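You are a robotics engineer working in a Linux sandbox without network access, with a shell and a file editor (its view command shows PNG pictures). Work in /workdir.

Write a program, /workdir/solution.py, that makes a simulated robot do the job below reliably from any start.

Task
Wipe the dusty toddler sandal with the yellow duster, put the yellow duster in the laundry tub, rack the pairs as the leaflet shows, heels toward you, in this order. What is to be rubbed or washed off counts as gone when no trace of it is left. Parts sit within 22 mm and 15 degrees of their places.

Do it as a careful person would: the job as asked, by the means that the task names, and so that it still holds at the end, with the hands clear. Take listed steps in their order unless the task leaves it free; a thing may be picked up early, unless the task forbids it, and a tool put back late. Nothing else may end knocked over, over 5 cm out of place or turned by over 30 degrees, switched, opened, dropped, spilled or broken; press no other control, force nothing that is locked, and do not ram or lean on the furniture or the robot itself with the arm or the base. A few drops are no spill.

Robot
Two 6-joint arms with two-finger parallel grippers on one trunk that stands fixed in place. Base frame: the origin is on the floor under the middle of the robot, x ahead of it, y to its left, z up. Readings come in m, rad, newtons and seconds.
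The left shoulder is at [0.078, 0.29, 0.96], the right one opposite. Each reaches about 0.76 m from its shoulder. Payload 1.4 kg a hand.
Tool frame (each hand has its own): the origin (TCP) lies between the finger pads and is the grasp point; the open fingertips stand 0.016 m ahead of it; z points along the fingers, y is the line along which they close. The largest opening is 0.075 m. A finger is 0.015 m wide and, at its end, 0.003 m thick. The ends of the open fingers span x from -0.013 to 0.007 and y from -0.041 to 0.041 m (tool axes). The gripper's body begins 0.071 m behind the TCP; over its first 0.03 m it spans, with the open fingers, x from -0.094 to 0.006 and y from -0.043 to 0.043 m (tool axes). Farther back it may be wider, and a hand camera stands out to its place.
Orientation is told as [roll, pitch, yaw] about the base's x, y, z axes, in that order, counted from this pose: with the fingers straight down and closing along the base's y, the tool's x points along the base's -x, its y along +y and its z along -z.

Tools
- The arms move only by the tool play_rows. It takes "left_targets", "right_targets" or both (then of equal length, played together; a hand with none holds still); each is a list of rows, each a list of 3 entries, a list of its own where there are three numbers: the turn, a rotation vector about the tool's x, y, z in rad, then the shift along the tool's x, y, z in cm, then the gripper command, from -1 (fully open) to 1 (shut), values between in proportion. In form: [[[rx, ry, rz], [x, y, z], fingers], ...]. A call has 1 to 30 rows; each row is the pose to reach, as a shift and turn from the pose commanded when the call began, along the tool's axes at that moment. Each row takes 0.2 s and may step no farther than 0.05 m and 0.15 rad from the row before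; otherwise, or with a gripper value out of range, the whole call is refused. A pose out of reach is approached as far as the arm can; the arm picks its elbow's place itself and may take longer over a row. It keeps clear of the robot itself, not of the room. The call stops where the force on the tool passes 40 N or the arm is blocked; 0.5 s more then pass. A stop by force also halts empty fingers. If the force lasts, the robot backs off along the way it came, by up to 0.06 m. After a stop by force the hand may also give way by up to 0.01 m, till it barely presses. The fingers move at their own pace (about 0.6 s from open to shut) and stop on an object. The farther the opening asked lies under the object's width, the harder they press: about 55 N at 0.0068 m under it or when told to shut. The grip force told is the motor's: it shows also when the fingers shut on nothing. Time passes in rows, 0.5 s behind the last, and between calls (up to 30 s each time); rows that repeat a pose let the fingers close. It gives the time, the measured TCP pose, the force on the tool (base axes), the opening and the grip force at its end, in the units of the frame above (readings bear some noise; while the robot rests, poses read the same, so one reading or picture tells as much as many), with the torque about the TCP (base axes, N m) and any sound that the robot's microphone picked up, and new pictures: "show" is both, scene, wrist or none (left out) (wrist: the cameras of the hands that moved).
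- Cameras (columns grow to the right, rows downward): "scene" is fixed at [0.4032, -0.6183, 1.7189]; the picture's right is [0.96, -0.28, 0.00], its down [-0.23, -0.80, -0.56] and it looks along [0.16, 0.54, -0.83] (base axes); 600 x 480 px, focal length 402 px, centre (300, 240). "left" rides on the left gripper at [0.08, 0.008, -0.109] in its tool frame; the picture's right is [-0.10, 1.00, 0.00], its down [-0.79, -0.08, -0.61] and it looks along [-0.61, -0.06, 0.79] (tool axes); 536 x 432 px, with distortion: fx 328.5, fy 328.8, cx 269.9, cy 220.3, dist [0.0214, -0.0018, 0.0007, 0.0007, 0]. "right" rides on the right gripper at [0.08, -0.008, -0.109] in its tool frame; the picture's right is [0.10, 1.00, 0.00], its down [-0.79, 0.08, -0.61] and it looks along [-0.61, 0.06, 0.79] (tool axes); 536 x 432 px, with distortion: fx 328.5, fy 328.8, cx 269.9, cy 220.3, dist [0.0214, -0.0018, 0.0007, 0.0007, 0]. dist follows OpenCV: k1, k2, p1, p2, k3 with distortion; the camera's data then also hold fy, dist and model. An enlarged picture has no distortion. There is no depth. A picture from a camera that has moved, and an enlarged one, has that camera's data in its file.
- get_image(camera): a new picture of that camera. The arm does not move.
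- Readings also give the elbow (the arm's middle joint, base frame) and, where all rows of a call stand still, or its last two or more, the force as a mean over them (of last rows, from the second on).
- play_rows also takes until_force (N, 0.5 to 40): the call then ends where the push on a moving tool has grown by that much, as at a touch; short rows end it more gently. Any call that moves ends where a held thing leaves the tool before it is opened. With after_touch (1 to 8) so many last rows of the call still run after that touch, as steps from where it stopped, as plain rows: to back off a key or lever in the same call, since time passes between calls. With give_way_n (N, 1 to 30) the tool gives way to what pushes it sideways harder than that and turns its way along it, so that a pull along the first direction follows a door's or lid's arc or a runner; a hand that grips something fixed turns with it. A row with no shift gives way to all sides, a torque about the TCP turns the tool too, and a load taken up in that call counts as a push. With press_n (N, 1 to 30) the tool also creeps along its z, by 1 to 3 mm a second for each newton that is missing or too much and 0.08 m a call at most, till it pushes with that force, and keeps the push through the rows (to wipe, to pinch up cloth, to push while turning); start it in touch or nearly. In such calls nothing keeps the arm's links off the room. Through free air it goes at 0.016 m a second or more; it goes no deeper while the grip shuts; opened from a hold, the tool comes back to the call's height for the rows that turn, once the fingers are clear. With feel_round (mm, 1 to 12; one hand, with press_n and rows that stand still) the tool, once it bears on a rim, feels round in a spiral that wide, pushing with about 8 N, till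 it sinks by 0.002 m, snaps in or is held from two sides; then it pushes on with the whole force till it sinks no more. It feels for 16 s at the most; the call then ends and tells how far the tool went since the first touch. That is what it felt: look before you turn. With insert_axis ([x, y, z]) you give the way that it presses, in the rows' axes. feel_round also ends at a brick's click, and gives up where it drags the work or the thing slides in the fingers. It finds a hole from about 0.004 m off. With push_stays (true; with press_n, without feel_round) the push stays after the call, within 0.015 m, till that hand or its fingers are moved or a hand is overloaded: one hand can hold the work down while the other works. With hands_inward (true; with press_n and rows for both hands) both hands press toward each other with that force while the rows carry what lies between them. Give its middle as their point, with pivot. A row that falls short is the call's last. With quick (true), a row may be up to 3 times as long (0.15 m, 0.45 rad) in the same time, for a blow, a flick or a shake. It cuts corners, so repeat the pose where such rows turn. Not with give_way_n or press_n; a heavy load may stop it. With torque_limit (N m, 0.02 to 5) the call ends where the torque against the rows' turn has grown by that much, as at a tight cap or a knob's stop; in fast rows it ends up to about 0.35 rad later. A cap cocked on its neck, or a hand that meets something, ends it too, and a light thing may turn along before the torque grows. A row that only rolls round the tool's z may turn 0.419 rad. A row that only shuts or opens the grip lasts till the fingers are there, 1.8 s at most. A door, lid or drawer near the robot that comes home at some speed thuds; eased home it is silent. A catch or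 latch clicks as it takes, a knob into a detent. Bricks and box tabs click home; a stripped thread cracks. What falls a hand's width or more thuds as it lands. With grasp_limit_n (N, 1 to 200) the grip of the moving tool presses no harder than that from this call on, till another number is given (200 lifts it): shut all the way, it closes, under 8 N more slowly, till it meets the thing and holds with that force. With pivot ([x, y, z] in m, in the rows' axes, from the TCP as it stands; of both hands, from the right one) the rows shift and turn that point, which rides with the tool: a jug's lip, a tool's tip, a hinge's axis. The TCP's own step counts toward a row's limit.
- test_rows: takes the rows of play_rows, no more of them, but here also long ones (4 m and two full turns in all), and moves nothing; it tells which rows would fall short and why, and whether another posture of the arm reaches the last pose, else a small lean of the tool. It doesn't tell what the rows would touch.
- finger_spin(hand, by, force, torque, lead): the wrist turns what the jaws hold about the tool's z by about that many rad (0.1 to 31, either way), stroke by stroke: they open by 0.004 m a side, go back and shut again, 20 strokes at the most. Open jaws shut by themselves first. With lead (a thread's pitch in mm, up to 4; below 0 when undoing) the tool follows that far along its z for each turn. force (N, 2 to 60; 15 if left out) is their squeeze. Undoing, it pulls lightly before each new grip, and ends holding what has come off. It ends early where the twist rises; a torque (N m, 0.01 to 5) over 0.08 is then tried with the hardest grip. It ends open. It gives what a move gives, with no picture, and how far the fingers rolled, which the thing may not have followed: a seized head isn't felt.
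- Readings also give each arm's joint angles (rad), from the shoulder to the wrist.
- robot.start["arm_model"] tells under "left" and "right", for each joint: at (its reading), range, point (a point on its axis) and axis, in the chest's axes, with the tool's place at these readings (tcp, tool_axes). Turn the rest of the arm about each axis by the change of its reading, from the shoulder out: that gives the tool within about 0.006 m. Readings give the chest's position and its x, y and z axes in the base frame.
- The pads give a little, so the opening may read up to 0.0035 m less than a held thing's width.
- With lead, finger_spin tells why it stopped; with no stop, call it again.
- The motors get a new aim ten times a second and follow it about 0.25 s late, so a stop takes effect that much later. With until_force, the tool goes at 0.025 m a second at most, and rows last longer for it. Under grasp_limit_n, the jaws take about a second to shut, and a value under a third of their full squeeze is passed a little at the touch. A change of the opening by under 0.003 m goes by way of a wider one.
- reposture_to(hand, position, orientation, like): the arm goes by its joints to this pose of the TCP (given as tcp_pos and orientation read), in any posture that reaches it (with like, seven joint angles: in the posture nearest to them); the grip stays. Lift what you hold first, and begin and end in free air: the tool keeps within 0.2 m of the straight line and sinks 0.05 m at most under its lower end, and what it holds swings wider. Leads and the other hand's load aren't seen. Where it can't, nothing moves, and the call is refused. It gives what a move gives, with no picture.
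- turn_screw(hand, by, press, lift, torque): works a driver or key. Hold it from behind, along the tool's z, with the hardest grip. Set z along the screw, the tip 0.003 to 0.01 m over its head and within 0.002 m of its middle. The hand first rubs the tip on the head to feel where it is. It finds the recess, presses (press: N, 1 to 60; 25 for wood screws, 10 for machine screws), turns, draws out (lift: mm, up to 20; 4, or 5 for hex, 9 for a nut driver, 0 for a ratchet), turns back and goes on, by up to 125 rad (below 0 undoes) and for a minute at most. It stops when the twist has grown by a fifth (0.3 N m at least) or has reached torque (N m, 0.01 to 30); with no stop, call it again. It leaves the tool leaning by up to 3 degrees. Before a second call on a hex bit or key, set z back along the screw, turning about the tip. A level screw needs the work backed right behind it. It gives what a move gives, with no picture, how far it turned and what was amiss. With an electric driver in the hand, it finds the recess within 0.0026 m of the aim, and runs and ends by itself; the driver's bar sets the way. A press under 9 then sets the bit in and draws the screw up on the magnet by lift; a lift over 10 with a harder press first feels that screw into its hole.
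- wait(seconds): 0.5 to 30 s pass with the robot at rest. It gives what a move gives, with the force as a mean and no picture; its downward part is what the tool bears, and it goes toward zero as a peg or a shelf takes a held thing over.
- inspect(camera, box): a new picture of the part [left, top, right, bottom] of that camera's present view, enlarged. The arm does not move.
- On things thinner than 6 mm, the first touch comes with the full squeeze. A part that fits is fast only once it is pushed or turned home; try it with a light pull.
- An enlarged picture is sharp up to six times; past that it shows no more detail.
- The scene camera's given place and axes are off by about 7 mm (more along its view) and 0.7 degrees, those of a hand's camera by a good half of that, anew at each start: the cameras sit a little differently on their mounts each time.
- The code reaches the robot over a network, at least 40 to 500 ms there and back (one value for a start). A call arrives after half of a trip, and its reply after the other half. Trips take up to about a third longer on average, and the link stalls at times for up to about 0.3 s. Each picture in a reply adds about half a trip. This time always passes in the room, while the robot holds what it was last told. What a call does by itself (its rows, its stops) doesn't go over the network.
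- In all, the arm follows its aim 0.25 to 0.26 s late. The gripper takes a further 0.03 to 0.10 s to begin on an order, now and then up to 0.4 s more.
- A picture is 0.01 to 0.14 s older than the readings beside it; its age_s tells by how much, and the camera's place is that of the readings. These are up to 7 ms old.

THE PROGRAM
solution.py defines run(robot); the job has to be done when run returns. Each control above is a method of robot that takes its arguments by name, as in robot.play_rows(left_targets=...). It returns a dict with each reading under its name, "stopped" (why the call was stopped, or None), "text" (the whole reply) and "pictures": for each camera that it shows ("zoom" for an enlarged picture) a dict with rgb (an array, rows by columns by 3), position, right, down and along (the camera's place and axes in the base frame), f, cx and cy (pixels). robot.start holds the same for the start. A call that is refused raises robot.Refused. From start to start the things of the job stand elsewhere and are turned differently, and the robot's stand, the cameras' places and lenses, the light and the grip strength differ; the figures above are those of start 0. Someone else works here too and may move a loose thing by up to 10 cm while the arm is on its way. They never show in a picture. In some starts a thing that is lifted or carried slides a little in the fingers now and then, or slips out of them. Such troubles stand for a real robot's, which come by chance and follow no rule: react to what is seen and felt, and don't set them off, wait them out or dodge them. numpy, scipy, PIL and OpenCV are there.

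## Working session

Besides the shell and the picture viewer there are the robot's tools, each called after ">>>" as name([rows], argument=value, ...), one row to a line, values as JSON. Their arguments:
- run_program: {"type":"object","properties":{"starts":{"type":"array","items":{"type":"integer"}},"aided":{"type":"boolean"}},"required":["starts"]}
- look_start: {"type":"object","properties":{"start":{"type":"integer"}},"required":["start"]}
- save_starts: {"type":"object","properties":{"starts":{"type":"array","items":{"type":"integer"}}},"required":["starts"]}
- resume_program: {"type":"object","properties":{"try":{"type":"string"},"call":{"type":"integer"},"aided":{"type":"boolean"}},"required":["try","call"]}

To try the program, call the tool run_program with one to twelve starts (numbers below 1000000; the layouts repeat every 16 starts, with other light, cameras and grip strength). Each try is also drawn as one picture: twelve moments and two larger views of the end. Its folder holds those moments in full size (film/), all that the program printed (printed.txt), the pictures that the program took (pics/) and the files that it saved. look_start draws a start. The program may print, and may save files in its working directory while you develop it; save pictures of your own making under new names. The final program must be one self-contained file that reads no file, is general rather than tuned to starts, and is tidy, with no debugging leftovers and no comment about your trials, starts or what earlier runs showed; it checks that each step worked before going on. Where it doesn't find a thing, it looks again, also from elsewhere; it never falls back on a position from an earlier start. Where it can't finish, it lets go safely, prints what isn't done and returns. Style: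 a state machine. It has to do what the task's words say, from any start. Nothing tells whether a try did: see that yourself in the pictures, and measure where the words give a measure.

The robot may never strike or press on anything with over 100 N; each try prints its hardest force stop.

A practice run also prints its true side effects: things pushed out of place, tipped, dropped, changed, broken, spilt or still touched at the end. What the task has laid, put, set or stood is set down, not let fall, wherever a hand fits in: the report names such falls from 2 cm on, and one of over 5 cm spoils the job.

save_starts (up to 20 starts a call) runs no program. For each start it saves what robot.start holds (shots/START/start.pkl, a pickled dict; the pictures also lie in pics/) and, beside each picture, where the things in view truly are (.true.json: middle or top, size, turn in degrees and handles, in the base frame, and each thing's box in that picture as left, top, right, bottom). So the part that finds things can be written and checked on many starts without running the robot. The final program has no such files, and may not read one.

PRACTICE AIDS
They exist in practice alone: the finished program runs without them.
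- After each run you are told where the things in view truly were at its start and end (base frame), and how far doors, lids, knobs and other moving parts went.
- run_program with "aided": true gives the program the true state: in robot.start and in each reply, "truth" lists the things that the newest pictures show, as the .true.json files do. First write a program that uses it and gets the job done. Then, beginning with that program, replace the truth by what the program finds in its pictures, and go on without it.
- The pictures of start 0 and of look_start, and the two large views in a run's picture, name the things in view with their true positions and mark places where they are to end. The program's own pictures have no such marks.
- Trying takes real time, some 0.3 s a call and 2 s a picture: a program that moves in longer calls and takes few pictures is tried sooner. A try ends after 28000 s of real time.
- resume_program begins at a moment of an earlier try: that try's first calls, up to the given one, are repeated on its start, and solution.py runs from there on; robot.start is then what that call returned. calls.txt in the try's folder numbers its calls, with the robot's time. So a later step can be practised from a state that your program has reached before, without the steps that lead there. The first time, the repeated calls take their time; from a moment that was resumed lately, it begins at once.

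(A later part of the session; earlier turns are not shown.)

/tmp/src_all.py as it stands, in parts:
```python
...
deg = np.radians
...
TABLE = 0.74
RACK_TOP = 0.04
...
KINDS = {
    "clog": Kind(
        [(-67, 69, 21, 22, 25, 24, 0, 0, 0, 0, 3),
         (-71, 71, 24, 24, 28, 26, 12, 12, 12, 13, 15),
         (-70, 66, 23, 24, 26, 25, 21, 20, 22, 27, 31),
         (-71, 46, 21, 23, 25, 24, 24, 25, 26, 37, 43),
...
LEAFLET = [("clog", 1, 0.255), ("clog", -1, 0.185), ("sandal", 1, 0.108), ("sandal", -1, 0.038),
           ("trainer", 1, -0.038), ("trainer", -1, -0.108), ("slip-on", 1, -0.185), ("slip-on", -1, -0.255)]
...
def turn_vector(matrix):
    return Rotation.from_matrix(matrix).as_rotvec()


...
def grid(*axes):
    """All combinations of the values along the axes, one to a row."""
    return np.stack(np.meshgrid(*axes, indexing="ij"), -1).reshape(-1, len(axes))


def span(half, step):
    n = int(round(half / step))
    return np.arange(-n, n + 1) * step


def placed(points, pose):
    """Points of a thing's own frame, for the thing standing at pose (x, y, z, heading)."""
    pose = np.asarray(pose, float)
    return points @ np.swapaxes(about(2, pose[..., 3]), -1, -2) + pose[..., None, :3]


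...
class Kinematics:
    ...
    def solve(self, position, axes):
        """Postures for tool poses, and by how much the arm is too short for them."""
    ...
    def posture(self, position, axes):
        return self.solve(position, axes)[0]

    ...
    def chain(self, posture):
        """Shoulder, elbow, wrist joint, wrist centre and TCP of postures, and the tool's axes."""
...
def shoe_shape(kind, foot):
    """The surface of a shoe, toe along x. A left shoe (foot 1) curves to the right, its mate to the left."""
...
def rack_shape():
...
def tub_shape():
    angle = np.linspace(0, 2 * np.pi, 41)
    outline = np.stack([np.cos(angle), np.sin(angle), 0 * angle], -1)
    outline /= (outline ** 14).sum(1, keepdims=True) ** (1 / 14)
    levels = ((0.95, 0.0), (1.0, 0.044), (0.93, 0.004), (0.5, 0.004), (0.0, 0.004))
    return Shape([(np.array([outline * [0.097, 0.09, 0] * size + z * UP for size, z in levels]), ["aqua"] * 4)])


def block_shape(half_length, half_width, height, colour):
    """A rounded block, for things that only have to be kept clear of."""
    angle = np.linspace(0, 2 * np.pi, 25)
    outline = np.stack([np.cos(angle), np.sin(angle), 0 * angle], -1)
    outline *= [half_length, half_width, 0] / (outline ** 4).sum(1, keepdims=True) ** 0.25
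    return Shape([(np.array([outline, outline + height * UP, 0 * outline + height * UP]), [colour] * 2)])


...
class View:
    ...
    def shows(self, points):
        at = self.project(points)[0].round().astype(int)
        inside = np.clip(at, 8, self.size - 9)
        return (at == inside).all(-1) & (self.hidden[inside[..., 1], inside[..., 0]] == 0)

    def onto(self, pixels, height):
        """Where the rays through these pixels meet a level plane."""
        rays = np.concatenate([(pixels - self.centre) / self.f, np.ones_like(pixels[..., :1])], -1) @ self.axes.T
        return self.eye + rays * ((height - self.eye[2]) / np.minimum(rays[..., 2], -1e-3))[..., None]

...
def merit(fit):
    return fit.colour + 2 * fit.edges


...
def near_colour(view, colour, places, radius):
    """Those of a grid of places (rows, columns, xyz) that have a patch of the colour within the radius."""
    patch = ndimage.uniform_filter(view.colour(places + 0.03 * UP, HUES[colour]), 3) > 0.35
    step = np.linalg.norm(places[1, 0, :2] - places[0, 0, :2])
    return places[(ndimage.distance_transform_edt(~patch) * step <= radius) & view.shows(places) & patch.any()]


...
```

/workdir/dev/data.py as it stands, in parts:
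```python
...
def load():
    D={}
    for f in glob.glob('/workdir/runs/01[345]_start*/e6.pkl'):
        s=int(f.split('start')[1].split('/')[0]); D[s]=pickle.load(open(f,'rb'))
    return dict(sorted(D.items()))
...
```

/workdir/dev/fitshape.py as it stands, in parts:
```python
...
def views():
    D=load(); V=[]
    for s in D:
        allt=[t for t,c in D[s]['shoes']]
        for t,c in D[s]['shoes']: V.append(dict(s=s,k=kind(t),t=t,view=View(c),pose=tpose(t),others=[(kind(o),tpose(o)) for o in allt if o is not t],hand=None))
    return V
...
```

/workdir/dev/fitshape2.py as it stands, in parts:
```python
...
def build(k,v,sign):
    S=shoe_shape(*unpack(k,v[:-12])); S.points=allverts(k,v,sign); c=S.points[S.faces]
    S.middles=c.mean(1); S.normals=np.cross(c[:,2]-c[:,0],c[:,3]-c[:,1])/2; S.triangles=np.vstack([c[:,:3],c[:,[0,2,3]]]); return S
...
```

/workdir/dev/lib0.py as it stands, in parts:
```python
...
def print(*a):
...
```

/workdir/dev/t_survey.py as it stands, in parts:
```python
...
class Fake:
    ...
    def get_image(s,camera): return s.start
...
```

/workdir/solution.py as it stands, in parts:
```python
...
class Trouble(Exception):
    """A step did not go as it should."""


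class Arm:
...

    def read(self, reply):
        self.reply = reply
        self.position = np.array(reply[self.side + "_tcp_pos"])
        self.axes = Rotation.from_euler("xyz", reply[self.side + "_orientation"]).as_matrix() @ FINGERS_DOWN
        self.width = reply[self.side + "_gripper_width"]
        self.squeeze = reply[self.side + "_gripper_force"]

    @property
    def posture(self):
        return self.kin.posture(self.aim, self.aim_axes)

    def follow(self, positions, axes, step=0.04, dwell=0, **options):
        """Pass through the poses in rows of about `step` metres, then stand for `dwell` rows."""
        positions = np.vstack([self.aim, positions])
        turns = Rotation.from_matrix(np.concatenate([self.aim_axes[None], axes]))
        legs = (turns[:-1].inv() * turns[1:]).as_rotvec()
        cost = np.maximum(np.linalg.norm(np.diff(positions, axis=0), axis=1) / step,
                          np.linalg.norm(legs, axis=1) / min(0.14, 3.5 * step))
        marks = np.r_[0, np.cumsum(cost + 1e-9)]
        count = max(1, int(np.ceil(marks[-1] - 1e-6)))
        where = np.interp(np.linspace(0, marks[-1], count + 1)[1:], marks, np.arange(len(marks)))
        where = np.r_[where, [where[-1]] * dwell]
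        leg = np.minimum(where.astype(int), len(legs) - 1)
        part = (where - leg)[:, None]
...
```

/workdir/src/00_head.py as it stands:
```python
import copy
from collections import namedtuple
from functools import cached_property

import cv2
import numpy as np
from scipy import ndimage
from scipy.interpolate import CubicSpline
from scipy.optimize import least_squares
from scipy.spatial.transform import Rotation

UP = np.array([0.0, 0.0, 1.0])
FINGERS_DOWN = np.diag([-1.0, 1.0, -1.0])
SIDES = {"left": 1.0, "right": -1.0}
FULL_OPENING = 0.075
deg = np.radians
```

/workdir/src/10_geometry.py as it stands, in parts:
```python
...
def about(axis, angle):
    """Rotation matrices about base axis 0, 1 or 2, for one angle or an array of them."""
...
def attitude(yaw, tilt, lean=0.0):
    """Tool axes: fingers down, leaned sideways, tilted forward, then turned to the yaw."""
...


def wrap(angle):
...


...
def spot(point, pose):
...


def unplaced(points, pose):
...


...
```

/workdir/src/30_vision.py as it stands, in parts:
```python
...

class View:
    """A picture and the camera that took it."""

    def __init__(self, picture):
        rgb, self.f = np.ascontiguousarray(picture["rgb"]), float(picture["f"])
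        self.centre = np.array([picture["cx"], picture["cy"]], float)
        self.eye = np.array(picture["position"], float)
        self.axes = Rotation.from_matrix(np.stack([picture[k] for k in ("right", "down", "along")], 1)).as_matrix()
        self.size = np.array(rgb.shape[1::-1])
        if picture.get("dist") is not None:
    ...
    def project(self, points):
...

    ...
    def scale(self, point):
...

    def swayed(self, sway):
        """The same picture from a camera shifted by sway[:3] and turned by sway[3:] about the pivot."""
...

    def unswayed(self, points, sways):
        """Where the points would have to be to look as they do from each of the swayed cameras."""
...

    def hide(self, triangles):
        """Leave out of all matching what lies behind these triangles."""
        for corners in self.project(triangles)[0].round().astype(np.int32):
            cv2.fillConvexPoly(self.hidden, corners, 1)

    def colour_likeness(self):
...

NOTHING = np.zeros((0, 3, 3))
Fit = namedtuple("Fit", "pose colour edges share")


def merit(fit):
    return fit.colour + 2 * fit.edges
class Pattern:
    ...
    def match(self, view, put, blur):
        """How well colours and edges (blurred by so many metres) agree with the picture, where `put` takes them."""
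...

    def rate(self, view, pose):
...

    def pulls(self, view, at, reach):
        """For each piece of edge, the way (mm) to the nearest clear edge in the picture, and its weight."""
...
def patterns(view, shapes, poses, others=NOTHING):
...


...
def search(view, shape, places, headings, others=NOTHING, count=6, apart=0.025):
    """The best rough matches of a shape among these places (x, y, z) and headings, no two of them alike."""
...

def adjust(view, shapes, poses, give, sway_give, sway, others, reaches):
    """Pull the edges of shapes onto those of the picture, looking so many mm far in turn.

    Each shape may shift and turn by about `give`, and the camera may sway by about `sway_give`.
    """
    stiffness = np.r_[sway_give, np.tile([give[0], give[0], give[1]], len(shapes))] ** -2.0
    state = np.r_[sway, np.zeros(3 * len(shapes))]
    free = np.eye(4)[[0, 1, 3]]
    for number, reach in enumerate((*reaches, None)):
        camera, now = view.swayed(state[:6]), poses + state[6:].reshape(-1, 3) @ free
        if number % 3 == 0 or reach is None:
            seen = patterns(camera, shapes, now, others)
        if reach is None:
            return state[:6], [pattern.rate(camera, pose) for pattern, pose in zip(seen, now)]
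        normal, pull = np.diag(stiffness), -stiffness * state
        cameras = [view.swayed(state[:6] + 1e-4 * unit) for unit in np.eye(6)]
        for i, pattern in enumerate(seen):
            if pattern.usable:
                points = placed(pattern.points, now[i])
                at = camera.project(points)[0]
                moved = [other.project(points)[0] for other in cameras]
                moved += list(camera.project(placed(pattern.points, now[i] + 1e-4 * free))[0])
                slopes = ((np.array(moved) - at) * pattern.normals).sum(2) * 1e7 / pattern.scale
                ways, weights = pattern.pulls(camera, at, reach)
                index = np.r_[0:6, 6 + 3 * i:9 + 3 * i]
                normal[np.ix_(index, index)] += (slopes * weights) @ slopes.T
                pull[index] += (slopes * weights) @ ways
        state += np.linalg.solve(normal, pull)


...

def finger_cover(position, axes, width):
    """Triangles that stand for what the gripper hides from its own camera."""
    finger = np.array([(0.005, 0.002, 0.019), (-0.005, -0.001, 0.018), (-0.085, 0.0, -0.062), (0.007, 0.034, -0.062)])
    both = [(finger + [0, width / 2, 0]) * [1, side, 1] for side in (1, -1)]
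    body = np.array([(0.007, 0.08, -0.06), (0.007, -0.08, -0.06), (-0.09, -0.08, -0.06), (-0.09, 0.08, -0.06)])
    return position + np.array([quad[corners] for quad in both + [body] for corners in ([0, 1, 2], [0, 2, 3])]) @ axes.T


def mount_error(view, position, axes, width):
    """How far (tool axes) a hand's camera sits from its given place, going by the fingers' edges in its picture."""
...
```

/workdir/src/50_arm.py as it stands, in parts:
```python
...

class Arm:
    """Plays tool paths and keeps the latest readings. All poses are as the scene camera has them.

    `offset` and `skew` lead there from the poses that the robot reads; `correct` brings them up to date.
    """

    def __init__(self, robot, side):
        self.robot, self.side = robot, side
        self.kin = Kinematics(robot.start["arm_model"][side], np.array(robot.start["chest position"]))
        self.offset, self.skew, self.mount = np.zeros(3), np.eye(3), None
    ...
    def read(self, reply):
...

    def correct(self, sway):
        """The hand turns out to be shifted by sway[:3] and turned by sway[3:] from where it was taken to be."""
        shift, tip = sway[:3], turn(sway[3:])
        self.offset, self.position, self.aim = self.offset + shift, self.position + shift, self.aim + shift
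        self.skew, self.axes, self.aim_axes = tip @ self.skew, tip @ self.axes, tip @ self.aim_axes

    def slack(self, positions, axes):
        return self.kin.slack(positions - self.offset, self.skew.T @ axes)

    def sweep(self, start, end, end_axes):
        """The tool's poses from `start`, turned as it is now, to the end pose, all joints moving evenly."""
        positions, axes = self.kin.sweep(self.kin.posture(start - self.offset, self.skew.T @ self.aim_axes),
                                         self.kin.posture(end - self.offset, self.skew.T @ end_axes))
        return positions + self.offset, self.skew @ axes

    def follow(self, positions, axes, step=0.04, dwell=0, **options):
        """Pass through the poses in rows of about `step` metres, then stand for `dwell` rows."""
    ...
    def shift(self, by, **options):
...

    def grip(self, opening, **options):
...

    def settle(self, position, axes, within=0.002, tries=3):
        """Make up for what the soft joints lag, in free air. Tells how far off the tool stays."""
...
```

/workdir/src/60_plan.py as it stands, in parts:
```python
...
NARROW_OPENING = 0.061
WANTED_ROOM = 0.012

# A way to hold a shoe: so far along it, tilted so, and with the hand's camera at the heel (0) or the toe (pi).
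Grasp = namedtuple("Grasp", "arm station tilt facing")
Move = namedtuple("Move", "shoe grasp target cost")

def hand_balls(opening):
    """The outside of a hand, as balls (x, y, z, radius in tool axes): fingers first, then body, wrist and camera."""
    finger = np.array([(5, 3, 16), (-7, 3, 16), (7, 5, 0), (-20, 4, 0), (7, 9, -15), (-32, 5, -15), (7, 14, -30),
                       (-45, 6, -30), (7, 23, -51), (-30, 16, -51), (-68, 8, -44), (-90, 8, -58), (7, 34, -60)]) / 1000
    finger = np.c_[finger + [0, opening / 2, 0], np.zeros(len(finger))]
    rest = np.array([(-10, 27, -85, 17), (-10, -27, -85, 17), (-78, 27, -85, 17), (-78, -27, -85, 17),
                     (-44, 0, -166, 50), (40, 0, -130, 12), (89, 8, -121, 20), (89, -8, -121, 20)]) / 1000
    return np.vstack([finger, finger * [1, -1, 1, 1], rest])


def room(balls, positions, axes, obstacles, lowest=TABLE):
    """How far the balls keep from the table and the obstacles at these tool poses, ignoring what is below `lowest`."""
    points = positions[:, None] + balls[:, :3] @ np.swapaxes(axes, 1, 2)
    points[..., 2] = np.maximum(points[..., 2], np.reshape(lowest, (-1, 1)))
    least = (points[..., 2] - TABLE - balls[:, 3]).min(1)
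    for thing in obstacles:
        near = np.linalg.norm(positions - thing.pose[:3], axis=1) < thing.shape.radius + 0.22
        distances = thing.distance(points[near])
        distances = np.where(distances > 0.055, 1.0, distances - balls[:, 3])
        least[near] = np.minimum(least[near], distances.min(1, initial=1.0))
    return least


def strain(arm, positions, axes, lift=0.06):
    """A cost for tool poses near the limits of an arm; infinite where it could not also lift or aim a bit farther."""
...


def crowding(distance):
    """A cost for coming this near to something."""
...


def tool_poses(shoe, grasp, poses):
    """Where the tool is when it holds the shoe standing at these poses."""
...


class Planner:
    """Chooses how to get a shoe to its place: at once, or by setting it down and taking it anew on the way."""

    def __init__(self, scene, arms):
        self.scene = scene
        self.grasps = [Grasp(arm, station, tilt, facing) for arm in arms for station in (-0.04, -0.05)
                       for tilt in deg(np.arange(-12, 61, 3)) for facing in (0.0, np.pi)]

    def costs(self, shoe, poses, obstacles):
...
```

View /workdir/dev/a.png

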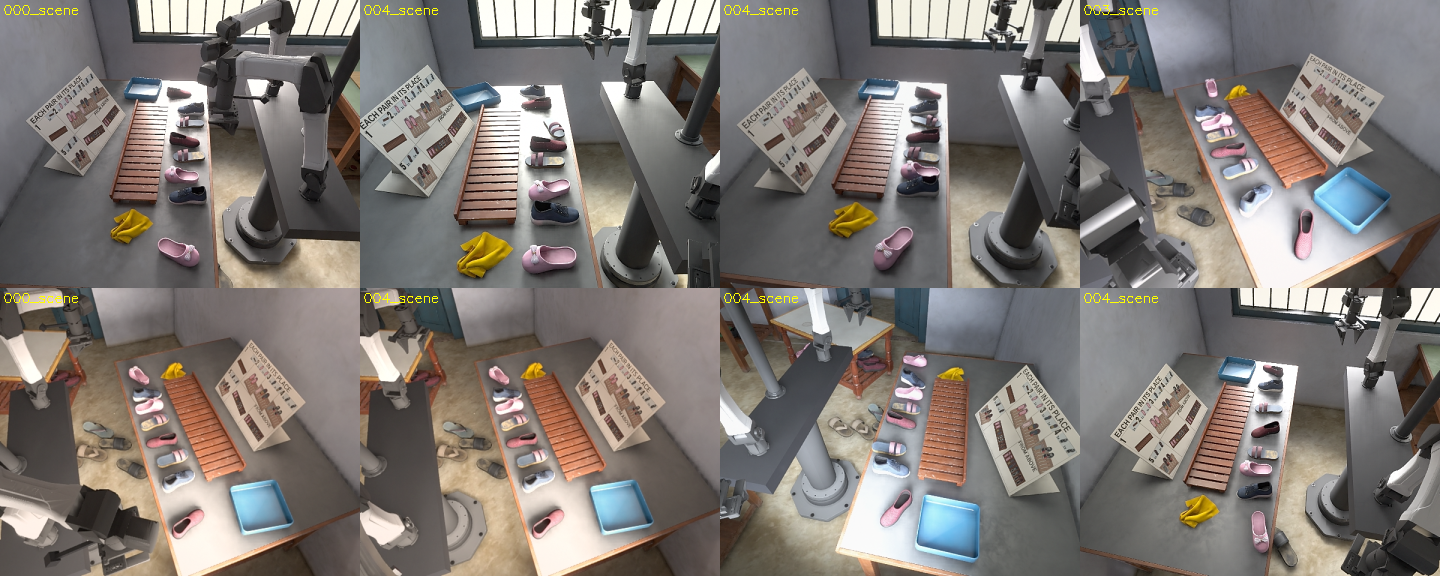

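```bash
cd /workdir
python3 - <<'E'
p='/workdir/src/30_vision.py'; s=open(p).read()
s=s.replace('''    def hide(self, triangles):
        """Leave out of all matching what lies behind these triangles."""
        for corners in self.project(triangles)[0].round().astype(np.int32):
            cv2.fillConvexPoly(self.hidden, corners, 1)
''','''    def hide(self, triangles=NOTHING, balls=()):
        """Leave out of all matching what lies behind these triangles and balls (x, y, z, radius)."""
        for corners in self.project(triangles)[0].round().astype(np.int32):
            cv2.fillConvexPoly(self.hidden, corners, 1)
        for ball in balls:
            at = self.project(ball[:3])[0].clip(-1e6, 1e6).round().astype(int)
            cv2.circle(self.hidden, at.tolist(), int(ball[3] * self.scale(ball[:3])), 1, -1)
''')
s=s.replace('''NOTHING = np.zeros((0, 3, 3))
Fit =''','''Fit =''').replace('''class View:
    """A picture''','''NOTHING = np.zeros((0, 3, 3))


class View:
    """A picture''')
a=s.index('def adjust('); b=s.index('def finger_cover')
s=s[:a]+'''def adjust(view, shapes, poses, gives, sway_give, sway=np.zeros(6), others=NOTHING, reaches=(7, 5, 4, 3, 2, 1.5)):
    """Pull the edges of shapes onto those of the picture, looking so many mm far in turn; gives the sway and the fits.

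    Each shape's outline may shift by about its entry in `gives`, and the camera may sway by about `sway_give`.
    """
    stiffness = np.concatenate([sway_give] + [[give, give, give / shape.radius] for shape, give in zip(shapes, gives)]) ** -2.0
    state = np.r_[sway, np.zeros(3 * len(shapes))]
    free = np.eye(4)[[0, 1, 3]]
    for number, reach in enumerate((*reaches, None)):
        camera, now = view.swayed(state[:6]), np.reshape(poses, (-1, 4)) + state[6:].reshape(-1, 3) @ free
        if number % 3 == 0 or reach is None:
            seen = patterns(camera, shapes, now, others)
        if reach is None:
            return state[:6], [pattern.rate(camera, pose) for pattern, pose in zip(seen, now)]
        normal, pull = np.diag(stiffness), -stiffness * state
        cameras = [view.swayed(state[:6] + 1e-4 * unit) for unit in np.eye(6)]
        for i, pattern in enumerate(seen):
            if pattern.usable:
                points = placed(pattern.points, now[i])
                at = camera.project(points)[0]
                moved = [other.project(points)[0] for other in cameras]
                moved += list(camera.project(placed(pattern.points, now[i] + 1e-4 * free))[0])
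                slopes = ((np.array(moved) - at) * pattern.normals).sum(2) * 1e7 / pattern.scale
                ways, weights = pattern.pulls(camera, at, reach)
                index = np.r_[0:6, 6 + 3 * i:9 + 3 * i]
                normal[np.ix_(index, index)] += (slopes * weights) @ slopes.T
                pull[index] += (slopes * weights) @ ways
        state += np.linalg.solve(normal, pull)


def refine(view, shape, pose, others=NOTHING, reaches=(7, 5, 4, 3, 2, 1.5)):
    """The fit of one shape near a pose, in the picture of a camera whose place is taken as given."""
    return adjust(view, [shape], [pose], [0.03], np.full(6, 1e-6), others=others, reaches=reaches)[1][0]


def locate(view, shape, pose, others):
    """The best fit of a shape within a few centimetres of a pose, however it is turned."""
    places = pose[:3] + grid(span(0.03, 0.005), span(0.03, 0.005), [0])
    starts = [pose] + search(view, shape, places, pose[3] + deg(np.arange(0, 360, 15)), others, 4, 0.012)
    return max((refine(view, shape, start, others) for start in starts), key=merit)


def rough_sway(view, shapes, poses, sway_give):
    """About how far a camera is swayed from its given place, going by things at known poses."""
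    random = np.random.default_rng(0)
    seen = [(pattern, pose) for pattern, pose in zip(patterns(view, shapes, poses), poses) if pattern.usable]
    sways = np.vstack([np.zeros(6), random.normal(size=(1500, 6)) * sway_give * 1.3])
    for blur, scatter in ((0.006, 0.35), (0.004, 0.2), (0.0025, 0.0)):
        scores = -0.01 * ((sways / sway_give) ** 2).sum(1)
        for pattern, pose in seen:
            colour, edges = pattern.match(view, lambda points: view.unswayed(placed(points, pose), sways), blur)
            scores += (colour / pattern.areas.sum() + 2 * edges) * min(1, pattern.lengths.sum() / 500)
        best = sways[np.argsort(-scores)[:20]]
        sways = np.vstack([best, np.repeat(best, 30, 0) + random.normal(size=(600, 6)) * sway_give * scatter])
    return best[0]


'''+s[b:]
s=s.replace("Fit = namedtuple(\"Fit\", \"pose colour edges share\")","Fit = namedtuple(\"Fit\", \"pose colour edges share\")")
open(p,'w').write(s.rstrip()+'\n\n\n')

p='/workdir/src/50_arm.py'; s=open(p).read()
s=s.replace('''class Arm:
''','''def hand_balls(opening):
    """The outside of a hand, as balls (x, y, z, radius in tool axes): fingers first, then body, wrist and camera."""
    finger = np.array([(5, 3, 16), (-7, 3, 16), (7, 5, 0), (-20, 4, 0), (7, 9, -15), (-32, 5, -15), (7, 14, -30),
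                       (-45, 6, -30), (7, 23, -51), (-30, 16, -51), (-68, 8, -44), (-90, 8, -58), (7, 34, -60)]) / 1000
    finger = np.c_[finger + [0, opening / 2, 0], np.zeros(len(finger))]
    rest = np.array([(-10, 27, -85, 17), (-10, -27, -85, 17), (-78, 27, -85, 17), (-78, -27, -85, 17),
                     (-44, 0, -166, 50), (40, 0, -130, 12), (89, 8, -121, 20), (89, -8, -121, 20)]) / 1000
    return np.vstack([finger, finger * [1, -1, 1, 1], rest])


class Arm:
''')
s=s.replace('''    def sweep(self, start, end, end_axes):''','''    def balls(self, position, axes):
        """Balls that cover the whole arm, with the tool at this pose."""
        joints = self.kin.chain(self.kin.posture(position - self.offset, self.skew.T @ axes))[0] + self.offset
        links = np.linspace(joints[:3], joints[1:4], 7).reshape(-1, 3)
        hand = hand_balls(self.width)
        return np.vstack([np.c_[links, np.full(len(links), 0.06)], np.c_[position + hand[:, :3] @ axes.T, hand[:, 3] + 0.02]])

    def sweep(self, start, end, end_axes):''')
s=s.replace('''    def slack(self, positions, axes):''','''    def view(self, picture):
        """A picture of this hand's camera, taken with open fingers, as a view from where the hand is taken to be."""
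        view = View(picture)
        view.pivot = self.position - self.offset
        view = view.swayed(np.r_[self.offset, turn_vector(self.skew)])
        if self.mount is None:
            self.mount = mount_error(view, self.position, self.axes, self.width)
        view.eye, view.pivot = view.eye + self.axes @ self.mount, self.position
        view.hide(finger_cover(self.position, self.axes, self.width))
        return view

    def photograph(self):
        reply = self.robot.get_image(camera=self.side)
        self.read(reply)
        return self.view(reply["pictures"][self.side])

    def slack(self, positions, axes):''')
open(p,'w').write(s)
p='/workdir/src/60_plan.py'; s=open(p).read()
a=s.index('def hand_balls'); b=s.index('def room(')
s=s[:a]+s[b:]
open(p,'w').write(s)
E
cat > /tmp/l.py <<'E'
UPTO='6'
exec(open('/workdir/dev/env.py').read())
D=load(); d=D[3]
r=d['hand'][0][2]; print(r.keys()); print({k:(v if k!='rgb' else v.shape) for k,v in r['pictures']['left'].items()}); print(r['text'][:1500])
E
python3 /tmp/l.py; cat runs/014_start2/pics/005_zoom.json
```

```text
dict_keys(['stopped', 'text', 'time_s', 'left_tcp_pos', 'left_orientation', 'left_wrist_force', 'left_ft_torque', 'left_gripper_width', 'left_gripper_force', 'left_joint angles', 'left_elbow', 'right_tcp_pos', 'right_orientation', 'right_wrist_force', 'right_ft_torque', 'right_gripper_width', 'right_gripper_force', 'right_joint angles', 'right_elbow', "left joints allow a turn about the tool's z of", 'chest position', 'chest axes', 'truth', 'pictures'])
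{'position': array([0.3748, 0.5549, 0.9595]), 'right': array([0.2667, 0.9635, 0.0221]), 'down': array([ 0.7005, -0.2096,  0.6822]), 'along': array([ 0.662 , -0.1664, -0.7308]), 'f': 328.5, 'cx': 269.9, 'cy': 220.3, 'fy': 328.8, 'dist': array([ 0.0214, -0.0018,  0.0007,  0.0007,  0.    ]), 'model': 'radial', 'age_s': 0.028, 'rgb': (432, 536, 3)}
time_s: 14.6
left_tcp_pos: [0.4627, 0.5324, 0.8578]
left_orientation: [0.01, -0.096, -0.173]
left_wrist_force: [-0.7, 0.6, 0.5]
left_ft_torque: [0.02, 0.03, 0.02]
left_gripper_width: 0.0749
left_gripper_force: 0.0
left_joint angles: [-0.483, 0.906, 0.0, 0.99, 1.162, 1.52, -0.654]
left_elbow: [0.2604, 0.4031, 1.1234]
right_tcp_pos: [0.1631, -0.5281, 0.957]
right_orientation: [-0.003, -0.016, -1.138]
right_wrist_force: [1.1, -1.7, 0.8]
right_ft_torque: [0.0, 0.01, 0.0]
right_gripper_width: 0.075
right_gripper_force: 0.1
right_joint angles: [-1.143, 0.075, 0.0, 1.836, 1.215, 1.574, -0.005]
right_elbow: [0.0777, -0.337, 1.2263]
left joints allow a turn about the tool's z of: [1.396, -2.793]
chest position: [0.0001, 0.0001, 0.96]
chest axes: [[1.0, 0.0, 0.0], [0.0, 1.0, 0.0], [0.0, 0.0, 1.0]]
{"position": [0.3801, -0.6319, 1.6951], "right": [0.9463, -0.3232, 0.0], "down": [-0.259, -0.7584, -0.5981], "along": [0.1933, 0.566, -0.8014], "f": 1088.5, "cx": 362.6, "cy": 444.3, "age_s": 0.047}
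```

```bash
cd /workdir; cat > src/40_scene.py <<'E'
# ---------------------------------------------------------------- where the things are

class Trouble(Exception):
    """A step did not go as it should."""


class Thing:
    """A thing's shape and its pose (x, y, z, heading) as the scene camera has it; None while not known."""

    def __init__(self, name, shape):
        self.name, self.shape, self.pose = name, shape, None

    @property
    def solid(self):
        return placed(self.shape.triangles, self.pose)

    def distance(self, points):
        return self.shape.distance(unplaced(points, self.pose))


class Shoe(Thing):
    def __init__(self, kind, foot, place):
        super().__init__(f"{'left' if foot > 0 else 'right'} {kind}", shoe_shape(KINDS[kind], foot))
        self.kind, self.foot, self.place, self.held = KINDS[kind], foot, place, False


def apart(pose, other):
    """How far two poses are from each other, counting a turn by what it does 5 cm from the middle."""
    return max(np.linalg.norm(pose[:2] - other[:2]), 0.05 * abs(wrap(pose[3] - other[3])))


class Scene:
    """Finds the things of the job in pictures, and keeps track of them."""

    def __init__(self, robot):
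        self.robot = robot
        self.camera = View(robot.start["pictures"]["scene"])
        self.rack, self.tub = Thing("rack", rack_shape()), Thing("tub", tub_shape())
        self.leaflet = Thing("leaflet", block_shape(0.1, 0.36, 0.26, "white"))
        self.duster = Thing("duster", block_shape(0.06, 0.06, 0.03, "yellow"))
        self.shoes = [Shoe(*step) for step in LEAFLET]
        self.cloth = np.zeros((0, 3))
        self.ground = np.zeros((0, 2))
        self.cover = np.zeros((0, 4))
        self.views = []

    def known(self, *but):
        """The things with a modelled look whose poses are known."""
        return [t for t in (self.rack, self.tub, *self.shoes) if t.pose is not None and t not in but]

    def obstacles(self, *but):
        return self.known(*but) + [t for t in (self.leaflet, self.duster) if t.pose is not None and t not in but]

    def solids(self, *but):
        return np.vstack([NOTHING] + [thing.solid for thing in self.known(*but)])

    def missing(self):
        return [shoe for shoe in self.shoes if shoe.pose is None and not shoe.held]

    def pair(self, shoe):
        return [mate for mate in self.shoes if mate.kind is shoe.kind]

    def goal(self, shoe):
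        return np.r_[spot((-0.0034, shoe.place, RACK_TOP), self.rack.pose), self.rack.pose[3]]

    def racked(self, shoe, shift=0.012, twist=deg(8)):
        if shoe.pose is None:
            return False
        miss = shoe.pose - self.goal(shoe)
        return np.linalg.norm(miss[:3]) < shift and abs(wrap(miss[3])) < twist

    def floor(self, points):
        """The height of what bears a thing at these places: the rack, the tub or the table."""
        height = np.full(points.shape[:-1], TABLE)
        for thing, half, top in ((self.rack, (0.086, 0.3), RACK_TOP), (self.tub, (0.09, 0.083), 0.004)):
            if thing.pose is not None:
                height[(np.abs(unplaced(points, thing.pose)[..., :2]) < half).all(-1)] += top
        return height

    def on_table(self, points):
        """Which of the points lie among the places where things have stood, and so surely over the table."""
        sides = np.roll(self.ground, -1, 0) - self.ground
        arms = points[..., None, :2] - self.ground
        return (sides[:, 0] * arms[..., 1] - sides[:, 1] * arms[..., 0] >= 0).all(-1)

    def places(self, xs, ys):
        """A grid of places given in the rack's axes, each at the height of what lies there."""
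        places = placed(grid(xs, ys, [0.0]), self.rack.pose)
        places[:, 2] = self.floor(places)
        return places.reshape(len(xs), len(ys), 3)

    def vacant(self, points, margin):
        free = np.ones(len(points), bool)
        for shoe in self.known(self.rack, self.tub):
            free &= shoe.distance(points) > margin
        return free

    def zoom(self, points):
        """An enlarged picture of the part of the scene that holds these points, without what the arms cover."""
        at, full = self.camera.project(points)[0], self.camera.size
        size = np.ceil(full * np.clip((np.ptp(at, axis=0) / full).max(), 1 / 7, 1)).astype(int)
        corner = np.clip((at.min(0) + at.max(0) - size) / 2, 0, full - size).astype(int)
        reply = self.robot.inspect(camera="scene", box=[*corner.tolist(), *(corner + size).tolist()])
        view = View(reply["pictures"]["zoom"])
        view.hide(balls=self.cover)
        return view

    def close_up(self, pose):
        return self.zoom(pose[:3] + grid([-0.09, 0.09], [-0.09, 0.09], [0.0, 0.05]))

    def best_view(self, pose):
        return min(self.views, key=lambda view: np.abs(view.project(pose[:3] + 0.02 * UP)[0] / view.size - 0.5).max())

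    def survey(self, cover):
        """Look at the whole table past the balls that cover the arms; forget the poses that no longer hold."""
        self.cover = cover
        if self.rack.pose is None:
            self.find_rack()
        self.views = [self.zoom(placed(grid([-0.3, 0.08], [-0.06 * end, 0.6 * end], [0.0, 0.07]), self.rack.pose))
                      for end in (1, -1)]
        self.follow_rack()
        self.find_duster(self.views)
        for thing in self.known(self.rack):
            fit = refine(self.best_view(thing.pose), thing.shape, thing.pose, self.solids(thing))
            if fit.share > 0.5 and (merit(fit) < 1.0 or apart(fit.pose, thing.pose) > 0.012):
                thing.pose = None

    def find_rack(self):
        view = View(self.robot.get_image(camera="scene")["pictures"]["scene"])
        xs, ys = np.arange(0.35, 1.0, 0.008), span(0.45, 0.008)
        places = near_colour(view, "wood", grid(xs, ys, [TABLE]).reshape(len(xs), -1, 3), 0.01)
        starts = search(view, self.rack.shape, places, deg(span(24, 3)), count=4, apart=0.02)
        fit = max((refine(view, self.rack.shape, pose) for pose in starts), key=merit, default=None)
        if fit is None or merit(fit) < 1.4:
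            raise Trouble("the rack is not to be seen")
        self.rack.pose, self.leaflet.pose = fit.pose, None

    def follow_rack(self):
        """Fit the rack in both views. Its slats repeat, so the poses one slat to each side are tried too."""
        tries = []
        for slats in (0, 1, -1):
            start = np.r_[spot((0, 0.0356 * slats, 0), self.rack.pose), self.rack.pose[3]]
            fits = [refine(view, self.rack.shape, start, self.solids(self.rack)) for view in self.views]
            tries.append(np.average([np.r_[fit.pose, merit(fit)] for fit in fits], 0, [fit.share + 1e-6 for fit in fits]))
            if self.leaflet.pose is not None and apart(tries[0], self.rack.pose) < 0.004:
                return
        best = max(tries, key=lambda row: row[4])
        if best[4] < 1.2:
            self.rack.pose = None
            raise Trouble("the rack is not where it was")
        self.rack.pose, self.leaflet.pose = best[:4], np.r_[spot((0.225, 0, 0), best[:4]), best[3]]

    def find_duster(self, views):
        """The duster is the largest yellow patch; `cloth` holds points of it."""
        patches = []
        for view in views:
            labels, count = ndimage.label(view.yellow)
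            for label in np.flatnonzero(np.bincount(labels.ravel())[1:] > 80) + 1:
                pixels = np.argwhere(labels == label)[::3, ::-1].astype(float)
                height = np.median(self.floor(view.onto(pixels, TABLE + 0.03))) + 0.013
                points = view.onto(pixels, height)
                if np.linalg.norm(points.mean(0) - self.rack.pose[:3]) < 0.75:
                    patches.append((len(points) / view.scale(points.mean(0)) ** 2, points))
        self.cloth = max(patches, key=lambda patch: patch[0], default=(0, np.zeros((0, 3))))[1]
        self.duster.pose = np.r_[self.cloth.mean(0) - 0.013 * UP, 0.0] if len(self.cloth) else None

    def find_tub(self, views):
        fits = []
        for view in views:
            places = near_colour(view, "aqua", self.places(span(0.3, 0.01), span(0.7, 0.01)), 0.07)
            starts = search(view, self.tub.shape, places[places[:, 2] == TABLE], deg(np.arange(-80, 91, 10)), count=4)
            fits += [refine(view, self.tub.shape, pose, self.solids()) for pose in starts]
        fit = max((fit for fit in fits if fit.share > 0.3 and merit(fit) > 1.3), key=merit, default=None)
        self.tub.pose = fit.pose if fit else None

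    def find_shoes(self, views):
        """Search for the missing shoes, taking the clearest first. Gives those that were found."""
        missing = self.missing()
        places = self.places(np.arange(-0.34, 0.2, 0.007), span(0.68, 0.007))
        for _ in range(2):
            fits = []
            for shoe in self.missing():
                if shoe.foot < 0 and self.pair(shoe)[0] in self.missing():
                    continue
                for view in views:
                    near = near_colour(view, shoe.kind.colour, places, 0.035)
                    near = near[self.vacant(near, 0.012)]
                    starts = search(view, shoe.shape, near, deg(np.arange(0, 360, 15)), self.solids())
                    fits += [(refine(view, shoe.shape, pose, self.solids()), shoe.kind) for pose in starts]
            for fit, kind in sorted(fits, key=lambda pair: -merit(pair[0]) - 0.3 * pair[0].share):
                shoe = next((shoe for shoe in self.missing() if shoe.kind is kind), None)
                spine = placed(grid(span(0.05, 0.025), [0], [0.02]), fit.pose)
                if shoe and merit(fit) > 1.25 and fit.share > 0.35 and self.vacant(spine, 0.008).all():
                    shoe.pose = fit.pose
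        return [shoe for shoe in missing if shoe.pose is not None]

    def search(self):
        """Find what is missing in the latest views of the scene camera, and fit each shoe found in a close-up."""
        if self.tub.pose is None:
            self.find_tub(self.views)
        for shoe in self.find_shoes(self.views):
            shoe.pose = locate(self.close_up(shoe.pose), shoe.shape, shoe.pose, self.solids(shoe)).pose
        feet = [placed(thing.shape.points * 0.9, thing.pose)[:, :2] for thing in self.known()]
        self.ground = cv2.convexHull(np.vstack(feet + [self.ground]).astype(np.float32))[:, 0]

    def sight(self, arm, subject=None):
        """Look through a hand's camera. Corrects the arm's place by the things in view, and fits the subject.

        Gives the corrected view and the subject's fit.
        """
        give = np.array([0.012, 0.012, 0.005, 0.035, 0.035, 0.035] if arm.mount is None else [0.004] * 3 + [0.02] * 3)
        view = arm.photograph()
        things = [t for t in self.known(subject) if view.shows(placed(t.shape.middles, t.pose)).mean() > 0.1]
        shapes, poses = [t.shape for t in things], [t.pose for t in things]
        gives = [0.0005 if t is self.rack else 0.003 for t in things]
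        unsure = [subject] if subject else []
        sway = rough_sway(view, shapes + [t.shape for t in unsure], poses + [t.pose for t in unsure], give)
        if subject:
            sway = adjust(view, shapes, poses, gives, give, sway, subject.solid)[0]
            fit = locate(view.swayed(sway), subject.shape, subject.pose, self.solids(subject))
            shapes, poses, gives = shapes + [subject.shape], poses + [fit.pose], gives + [0.01]
        sway, fits = adjust(view, shapes, poses, gives, give, sway, reaches=(5, 4, 3, 2, 2, 1.5))
        arm.correct(sway)
        return view.swayed(sway), dict(zip(things + unsure, fits))


E
python3 - <<'E'
p='/workdir/src/10_geometry.py'; s=open(p).read()
a=s.index('    def sweep(self')
s=s[:a]+'''    def sweep(self, start, end):
        """Tool poses on the way from one posture to another, all joints moving evenly and within their limits."""
        return self.pose(np.linspace(start, end, 41).clip(self.low + 0.02, self.high - 0.02))


'''
open(p,'w').write(s)
p='/workdir/src/00_head.py'; s=open(p).read()
s=s.replace("from functools","from enum import Enum, auto\nfrom functools")
open(p,'w').write(s)
p='/workdir/src/60_plan.py'; s=open(p).read()
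s=s[:s.index('class Planner')]+'''def cheapest(costs, what):
    if not np.isfinite(costs).any():
        raise Trouble(f"there is no way to {what}")
    return np.argmin(costs)


class Planner:
    """Chooses tool poses that an arm can reach and that leave the hand room."""

    def __init__(self, scene, arms):
        self.scene, self.arms = scene, arms
        self.grasps = [Grasp(arm, station, tilt, facing) for arm in arms for station in (-0.04, -0.05)
                       for tilt in deg(np.arange(-12, 64, 3)) for facing in (0.0, np.pi)]

    def costs(self, shoe, poses, obstacles):
        """The cost of each grasp (rows) on the shoe at each pose (columns)."""
        table, balls = np.zeros((len(self.grasps), len(poses))), hand_balls(NARROW_OPENING)
        for row, grasp in zip(table, self.grasps):
            positions, axes = tool_poses(shoe, grasp, poses)
            row += strain(grasp.arm, positions, axes) + 0.1 * abs(grasp.tilt) + 8 * abs(grasp.station + 0.04)
            able = np.isfinite(row)
            row[able] += crowding(room(balls, positions[able], axes[able], obstacles, poses[able, 2] + WANTED_ROOM))
        return table + 0.5

    def free_poses(self, obstacles):
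        """Poses on the table at which a shoe would stand clear of all else."""
        poses = grid(np.arange(-0.23, 0.03, 0.02), span(0.6, 0.02), [0.0], deg(np.arange(0, 360, 15)))
        poses[:, :3] = placed(poses[:, :3], self.scene.rack.pose)
        poses = poses[self.scene.on_table(placed(grid([-0.05, 0.05], [-0.015, 0.015], [0.0]), poses)).all(1)]
        for thing in obstacles:
            spine = placed(grid(span(0.045, 0.0225), [0], [0]), poses)
            poses = poses[thing.distance(spine).min(1) > 0.03 + WANTED_ROOM]
        return poses

    def first_move(self, shoe, obstacles, holding=None):
        """The first move of the cheapest way to the shoe's place, with the cost of the whole way.

        On the way the shoe may be set down and taken anew, by another grasp or the other hand, up to three times.
        """
        goal = self.scene.goal(shoe)
        give = self.costs(shoe, goal[None], obstacles)[:, 0]
        if holding:
            start, take = holding.arm.position, np.array([0 if grasp is holding else np.inf for grasp in self.grasps])
        else:
            start, take = shoe.pose[:3], self.costs(shoe, shoe.pose[None], obstacles)[:, 0]
        best = Move(shoe, self.grasps[(take + give).argmin()], goal, (take + give).min())
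        if best.cost > take.min() + give.min() + 1:
            stops = self.free_poses(obstacles)
            way = np.linalg.norm(stops[:, :3] - start, axis=1) + np.linalg.norm(stops[:, :3] - goal[:3], axis=1)
            there = self.costs(shoe, stops, obstacles) + 0.15 * way + 0.03 * np.abs(wrap(stops[:, 3]))
            onward = give
            for _ in range(3):
                by_stop = there + (there + onward[:, None]).min(0)
                onward = np.minimum(give, by_stop.min(1, initial=np.inf))
            number = (take + onward).argmin()
            if take[number] + onward[number] < best.cost:
                best = Move(shoe, self.grasps[number], stops[by_stop[number].argmin()], take[number] + onward[number])
        return best

    def move_aside(self, shoe, away_from):
        """The cheapest move that takes a shoe to a free pose, as far from these points as need be."""
        obstacles = self.scene.obstacles(shoe)
        stops = self.free_poses(obstacles)
        nearest = np.linalg.norm(stops[:, None, :2] - away_from[:, :2], axis=2).min(1)
        costs = self.costs(shoe, shoe.pose[None], obstacles) + self.costs(shoe, stops, obstacles)
        costs += 30 * np.maximum(0.22 - nearest, 0) + 0.1 * np.abs(wrap(stops[:, 3]))
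        grasp, stop = np.unravel_index(cheapest(costs, f"move the {shoe.name} aside"), costs.shape)
        return Move(shoe, self.grasps[grasp], stops[stop], costs[grasp, stop])

    def next_move(self, shoe):
        """A move towards racking the shoe: its own, or that of a shoe in the way."""
        move = self.first_move(shoe, self.scene.obstacles(shoe))
        if np.isfinite(move.cost):
            return move
        busy = np.array([shoe.pose[:3], spot((-0.17, 0, 0), self.scene.goal(shoe))])
        loose = [other for other in self.scene.shoes if other is not shoe and not self.scene.racked(other)]
        loose.sort(key=lambda other: np.linalg.norm(other.pose[:2] - busy[:, :2], axis=1).min())
        for group in [[other] for other in loose[:4]] + [loose[:2], loose[:4]]:
            if group and np.isfinite(self.first_move(shoe, self.scene.obstacles(shoe, *group)).cost):
                return self.move_aside(group[0], busy)
        raise Trouble(f"there is no way to rack the {shoe.name}")

    def viewpoint(self, arm, pose, yaw):
        """A tool pose from which the hand's camera sees a thing at this pose well, turned to the yaw if that can be."""
        twist, tilt = grid(deg(np.arange(-180, 180, 20)), deg(np.arange(0, 41, 5))).T
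        back = 0.08 * np.cos(tilt) + 0.109 * np.sin(tilt)
        high = 0.095 + 0.109 * np.cos(tilt) - 0.08 * np.sin(tilt)
        setback = high * np.tan(tilt + deg(25)) - back
        positions = pose[:3] + 0.115 * UP - setback[:, None] * about(2, yaw + twist)[:, :, 0]
        axes = attitude(yaw + twist, tilt)
        costs = strain(arm, positions, axes, 0.01) + 0.5 * tilt + 0.3 * np.abs(twist) + np.abs(np.sin(twist))
        costs += crowding(room(hand_balls(FULL_OPENING), positions, axes, self.scene.obstacles()) - 0.01)
        best = cheapest(costs, f"look with the {arm.side} hand")
        return positions[best], axes[best]

    def fingertip_pose(self, arms, points, extra, obstacles, what):
        """The best arm and tool pose that bring the fingertips down on one of the points, each with an extra cost."""
        index, twist, tilt = grid(np.arange(len(points)), deg(span(40, 10)), deg(np.arange(10, 66, 5))).T
        tips, options = points[index.astype(int)], []
        for arm in arms:
            outward = tips - arm.kin.base
            axes = attitude(np.arctan2(outward[:, 1], outward[:, 0]) + twist, tilt)
            positions = tips - axes @ FINGERTIP
            costs = strain(arm, positions, axes) + extra[index.astype(int)] + 0.1 * (tilt + np.abs(twist))
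            costs += crowding(room(hand_balls(NARROW_OPENING), positions, axes, obstacles, tips[:, 2] + WANTED_ROOM) - 0.004)
            options.append((costs.min(), arm, positions[costs.argmin()], axes[costs.argmin()]))
        return options[cheapest([option[0] for option in options], what)][1:]


'''
s=s.replace("WANTED_ROOM = 0.012\n","WANTED_ROOM = 0.012\nFINGERTIP = np.array([0.005, 0.0, 0.016])\n")
s=s.replace('''    points[..., 2] = np.maximum(points[..., 2], np.reshape(lowest, (-1, 1)))''','''    points[..., 2] = np.maximum(points[..., 2], np.asarray(lowest)[..., None])''')
open(p,'w').write(s)
E
cat > src/70_skills.py <<'E'
# ---------------------------------------------------------------- handling things

CLOTH_HEIGHT = TABLE + 0.23
NO_BALLS = np.zeros((0, 4))


class Hands:
    """What the hands do with shoes and cloth. Each skill raises Trouble where it sees or feels that it failed."""

    def __init__(self, scene, planner, arms):
        self.scene, self.planner, self.arms = scene, planner, arms

    def other(self, arm):
        return self.arms[self.arms[0] is arm]

    def cover(self):
        return np.vstack([arm.balls(arm.position, arm.axes) for arm in self.arms])

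    def travel(self, arm, position, axes, lowest=0.0, load=NO_BALLS, step=0.04):
        """Take the tool to a pose, or to above it: straight up, then across at the lowest height that clears all."""
        balls = np.vstack([hand_balls(max(arm.width, arm.opening)), load])
        for height in np.arange(max(lowest, TABLE + 0.04), TABLE + 0.33, 0.01):
            start, end = (np.r_[point[:2], max(point[2], height)] for point in (arm.aim, position))
            positions, turns = arm.sweep(start, end, axes)
            if room(balls, positions - 0.01 * UP, turns, self.scene.obstacles()).min() >= WANTED_ROOM:
                break
        else:
            raise Trouble(f"the {arm.side} hand has no free way")
        if start[2] > arm.aim[2] + 0.005:
            arm.move(positions[0], turns[0], step=0.02)
        arm.follow(positions, turns, step)
        return end

    def park(self, arm):
        if np.linalg.norm(arm.position - arm.offset - arm.rest[0]) > 0.04:
            self.travel(arm, arm.rest[0] + arm.offset, arm.skew @ arm.rest[1], step=0.048)

    def look(self, arm, pose, yaw, subject=None):
        """Bring a hand's camera over a pose and look; see Scene.sight."""
        self.park(self.other(arm))
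        position, axes = self.planner.viewpoint(arm, pose, yaw)
        arm.opening = FULL_OPENING
        self.travel(arm, position, axes)
        return self.scene.sight(arm, subject)

    def touch_down(self, arm, height, press, beyond):
        """Lower the tool to where it should meet something at this height, until it lags by `press` metres more.

        Goes at most `beyond` metres deeper than expected. Tells how much higher than expected it came to rest.
        """
        lag = arm.position[2] - arm.aim[2]
        arm.shift((height - press - arm.position[2]) * UP, step=0.008)
        while arm.position[2] - arm.aim[2] - lag < 0.6 * press and arm.position[2] > height - beyond:
            arm.shift(-0.6 * press * UP)
        return arm.position[2] - height

    def pick(self, shoe, grasp):
        arm = grasp.arm
        position, axes = tool_poses(shoe, grasp, shoe.pose)
        spare = room(hand_balls(NARROW_OPENING), position[None], axes[None], self.scene.obstacles(shoe), shoe.pose[2] + 0.03)
        arm.opening = NARROW_OPENING + np.clip(spare[0] - 0.007, 0, FULL_OPENING - NARROW_OPENING)
        above = self.travel(arm, position, axes, shoe.solid[..., 2].max() + 0.025)
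        arm.settle(above, axes)
        arm.shift(position + 0.008 * UP - above, step=0.015)
        if np.linalg.norm(arm.position - position - 0.008 * UP) > 0.022 or arm.settle(position, axes, 0.003, 2) > 0.009:
            raise Trouble(f"the fingers did not get round the {shoe.name}")
        arm.grip(0.0)
        if not arm.holds_shoe:
            raise Trouble(f"the fingers did not close on the heel of the {shoe.name}")
        shoe.pose, shoe.held = None, True

    def place(self, shoe, grasp, target):
        arm = grasp.arm
        position, axes = tool_poses(shoe, grasp, target)
        outline = (placed(shoe.shape.points[::2], target) - position) @ axes
        above = self.travel(arm, position, axes, position[2] + 0.025, np.c_[outline, np.zeros(len(outline))], 0.03)
        arm.settle(above, axes)
        arm.shift(position + 0.015 * UP - above, step=0.015)
        if arm.position[2] > position[2] + 0.04:
            raise Trouble(f"the {shoe.name} met something on its way down")
        arm.settle(position + 0.015 * UP, axes, 0.003, 1)
        high = self.touch_down(arm, position[2], 0.006, 0.012)
        if not arm.holds_shoe:
            raise Trouble(f"the {shoe.name} has left the fingers")
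        if high > 0.018:
            raise Trouble(f"the {shoe.name} did not come down flat")
        arm.grip(max(NARROW_OPENING, arm.width + 0.016))
        shoe.pose, shoe.held = target.copy(), False
        arm.shift((shoe.solid[..., 2].max() + 0.03 - position[2]) * UP, step=0.015)

    def pinch_duster(self):
        """Press the open fingers on the duster, shut them and lift it. Gives the arm that holds it."""
        scene, middle = self.scene, self.scene.cloth.mean(0)
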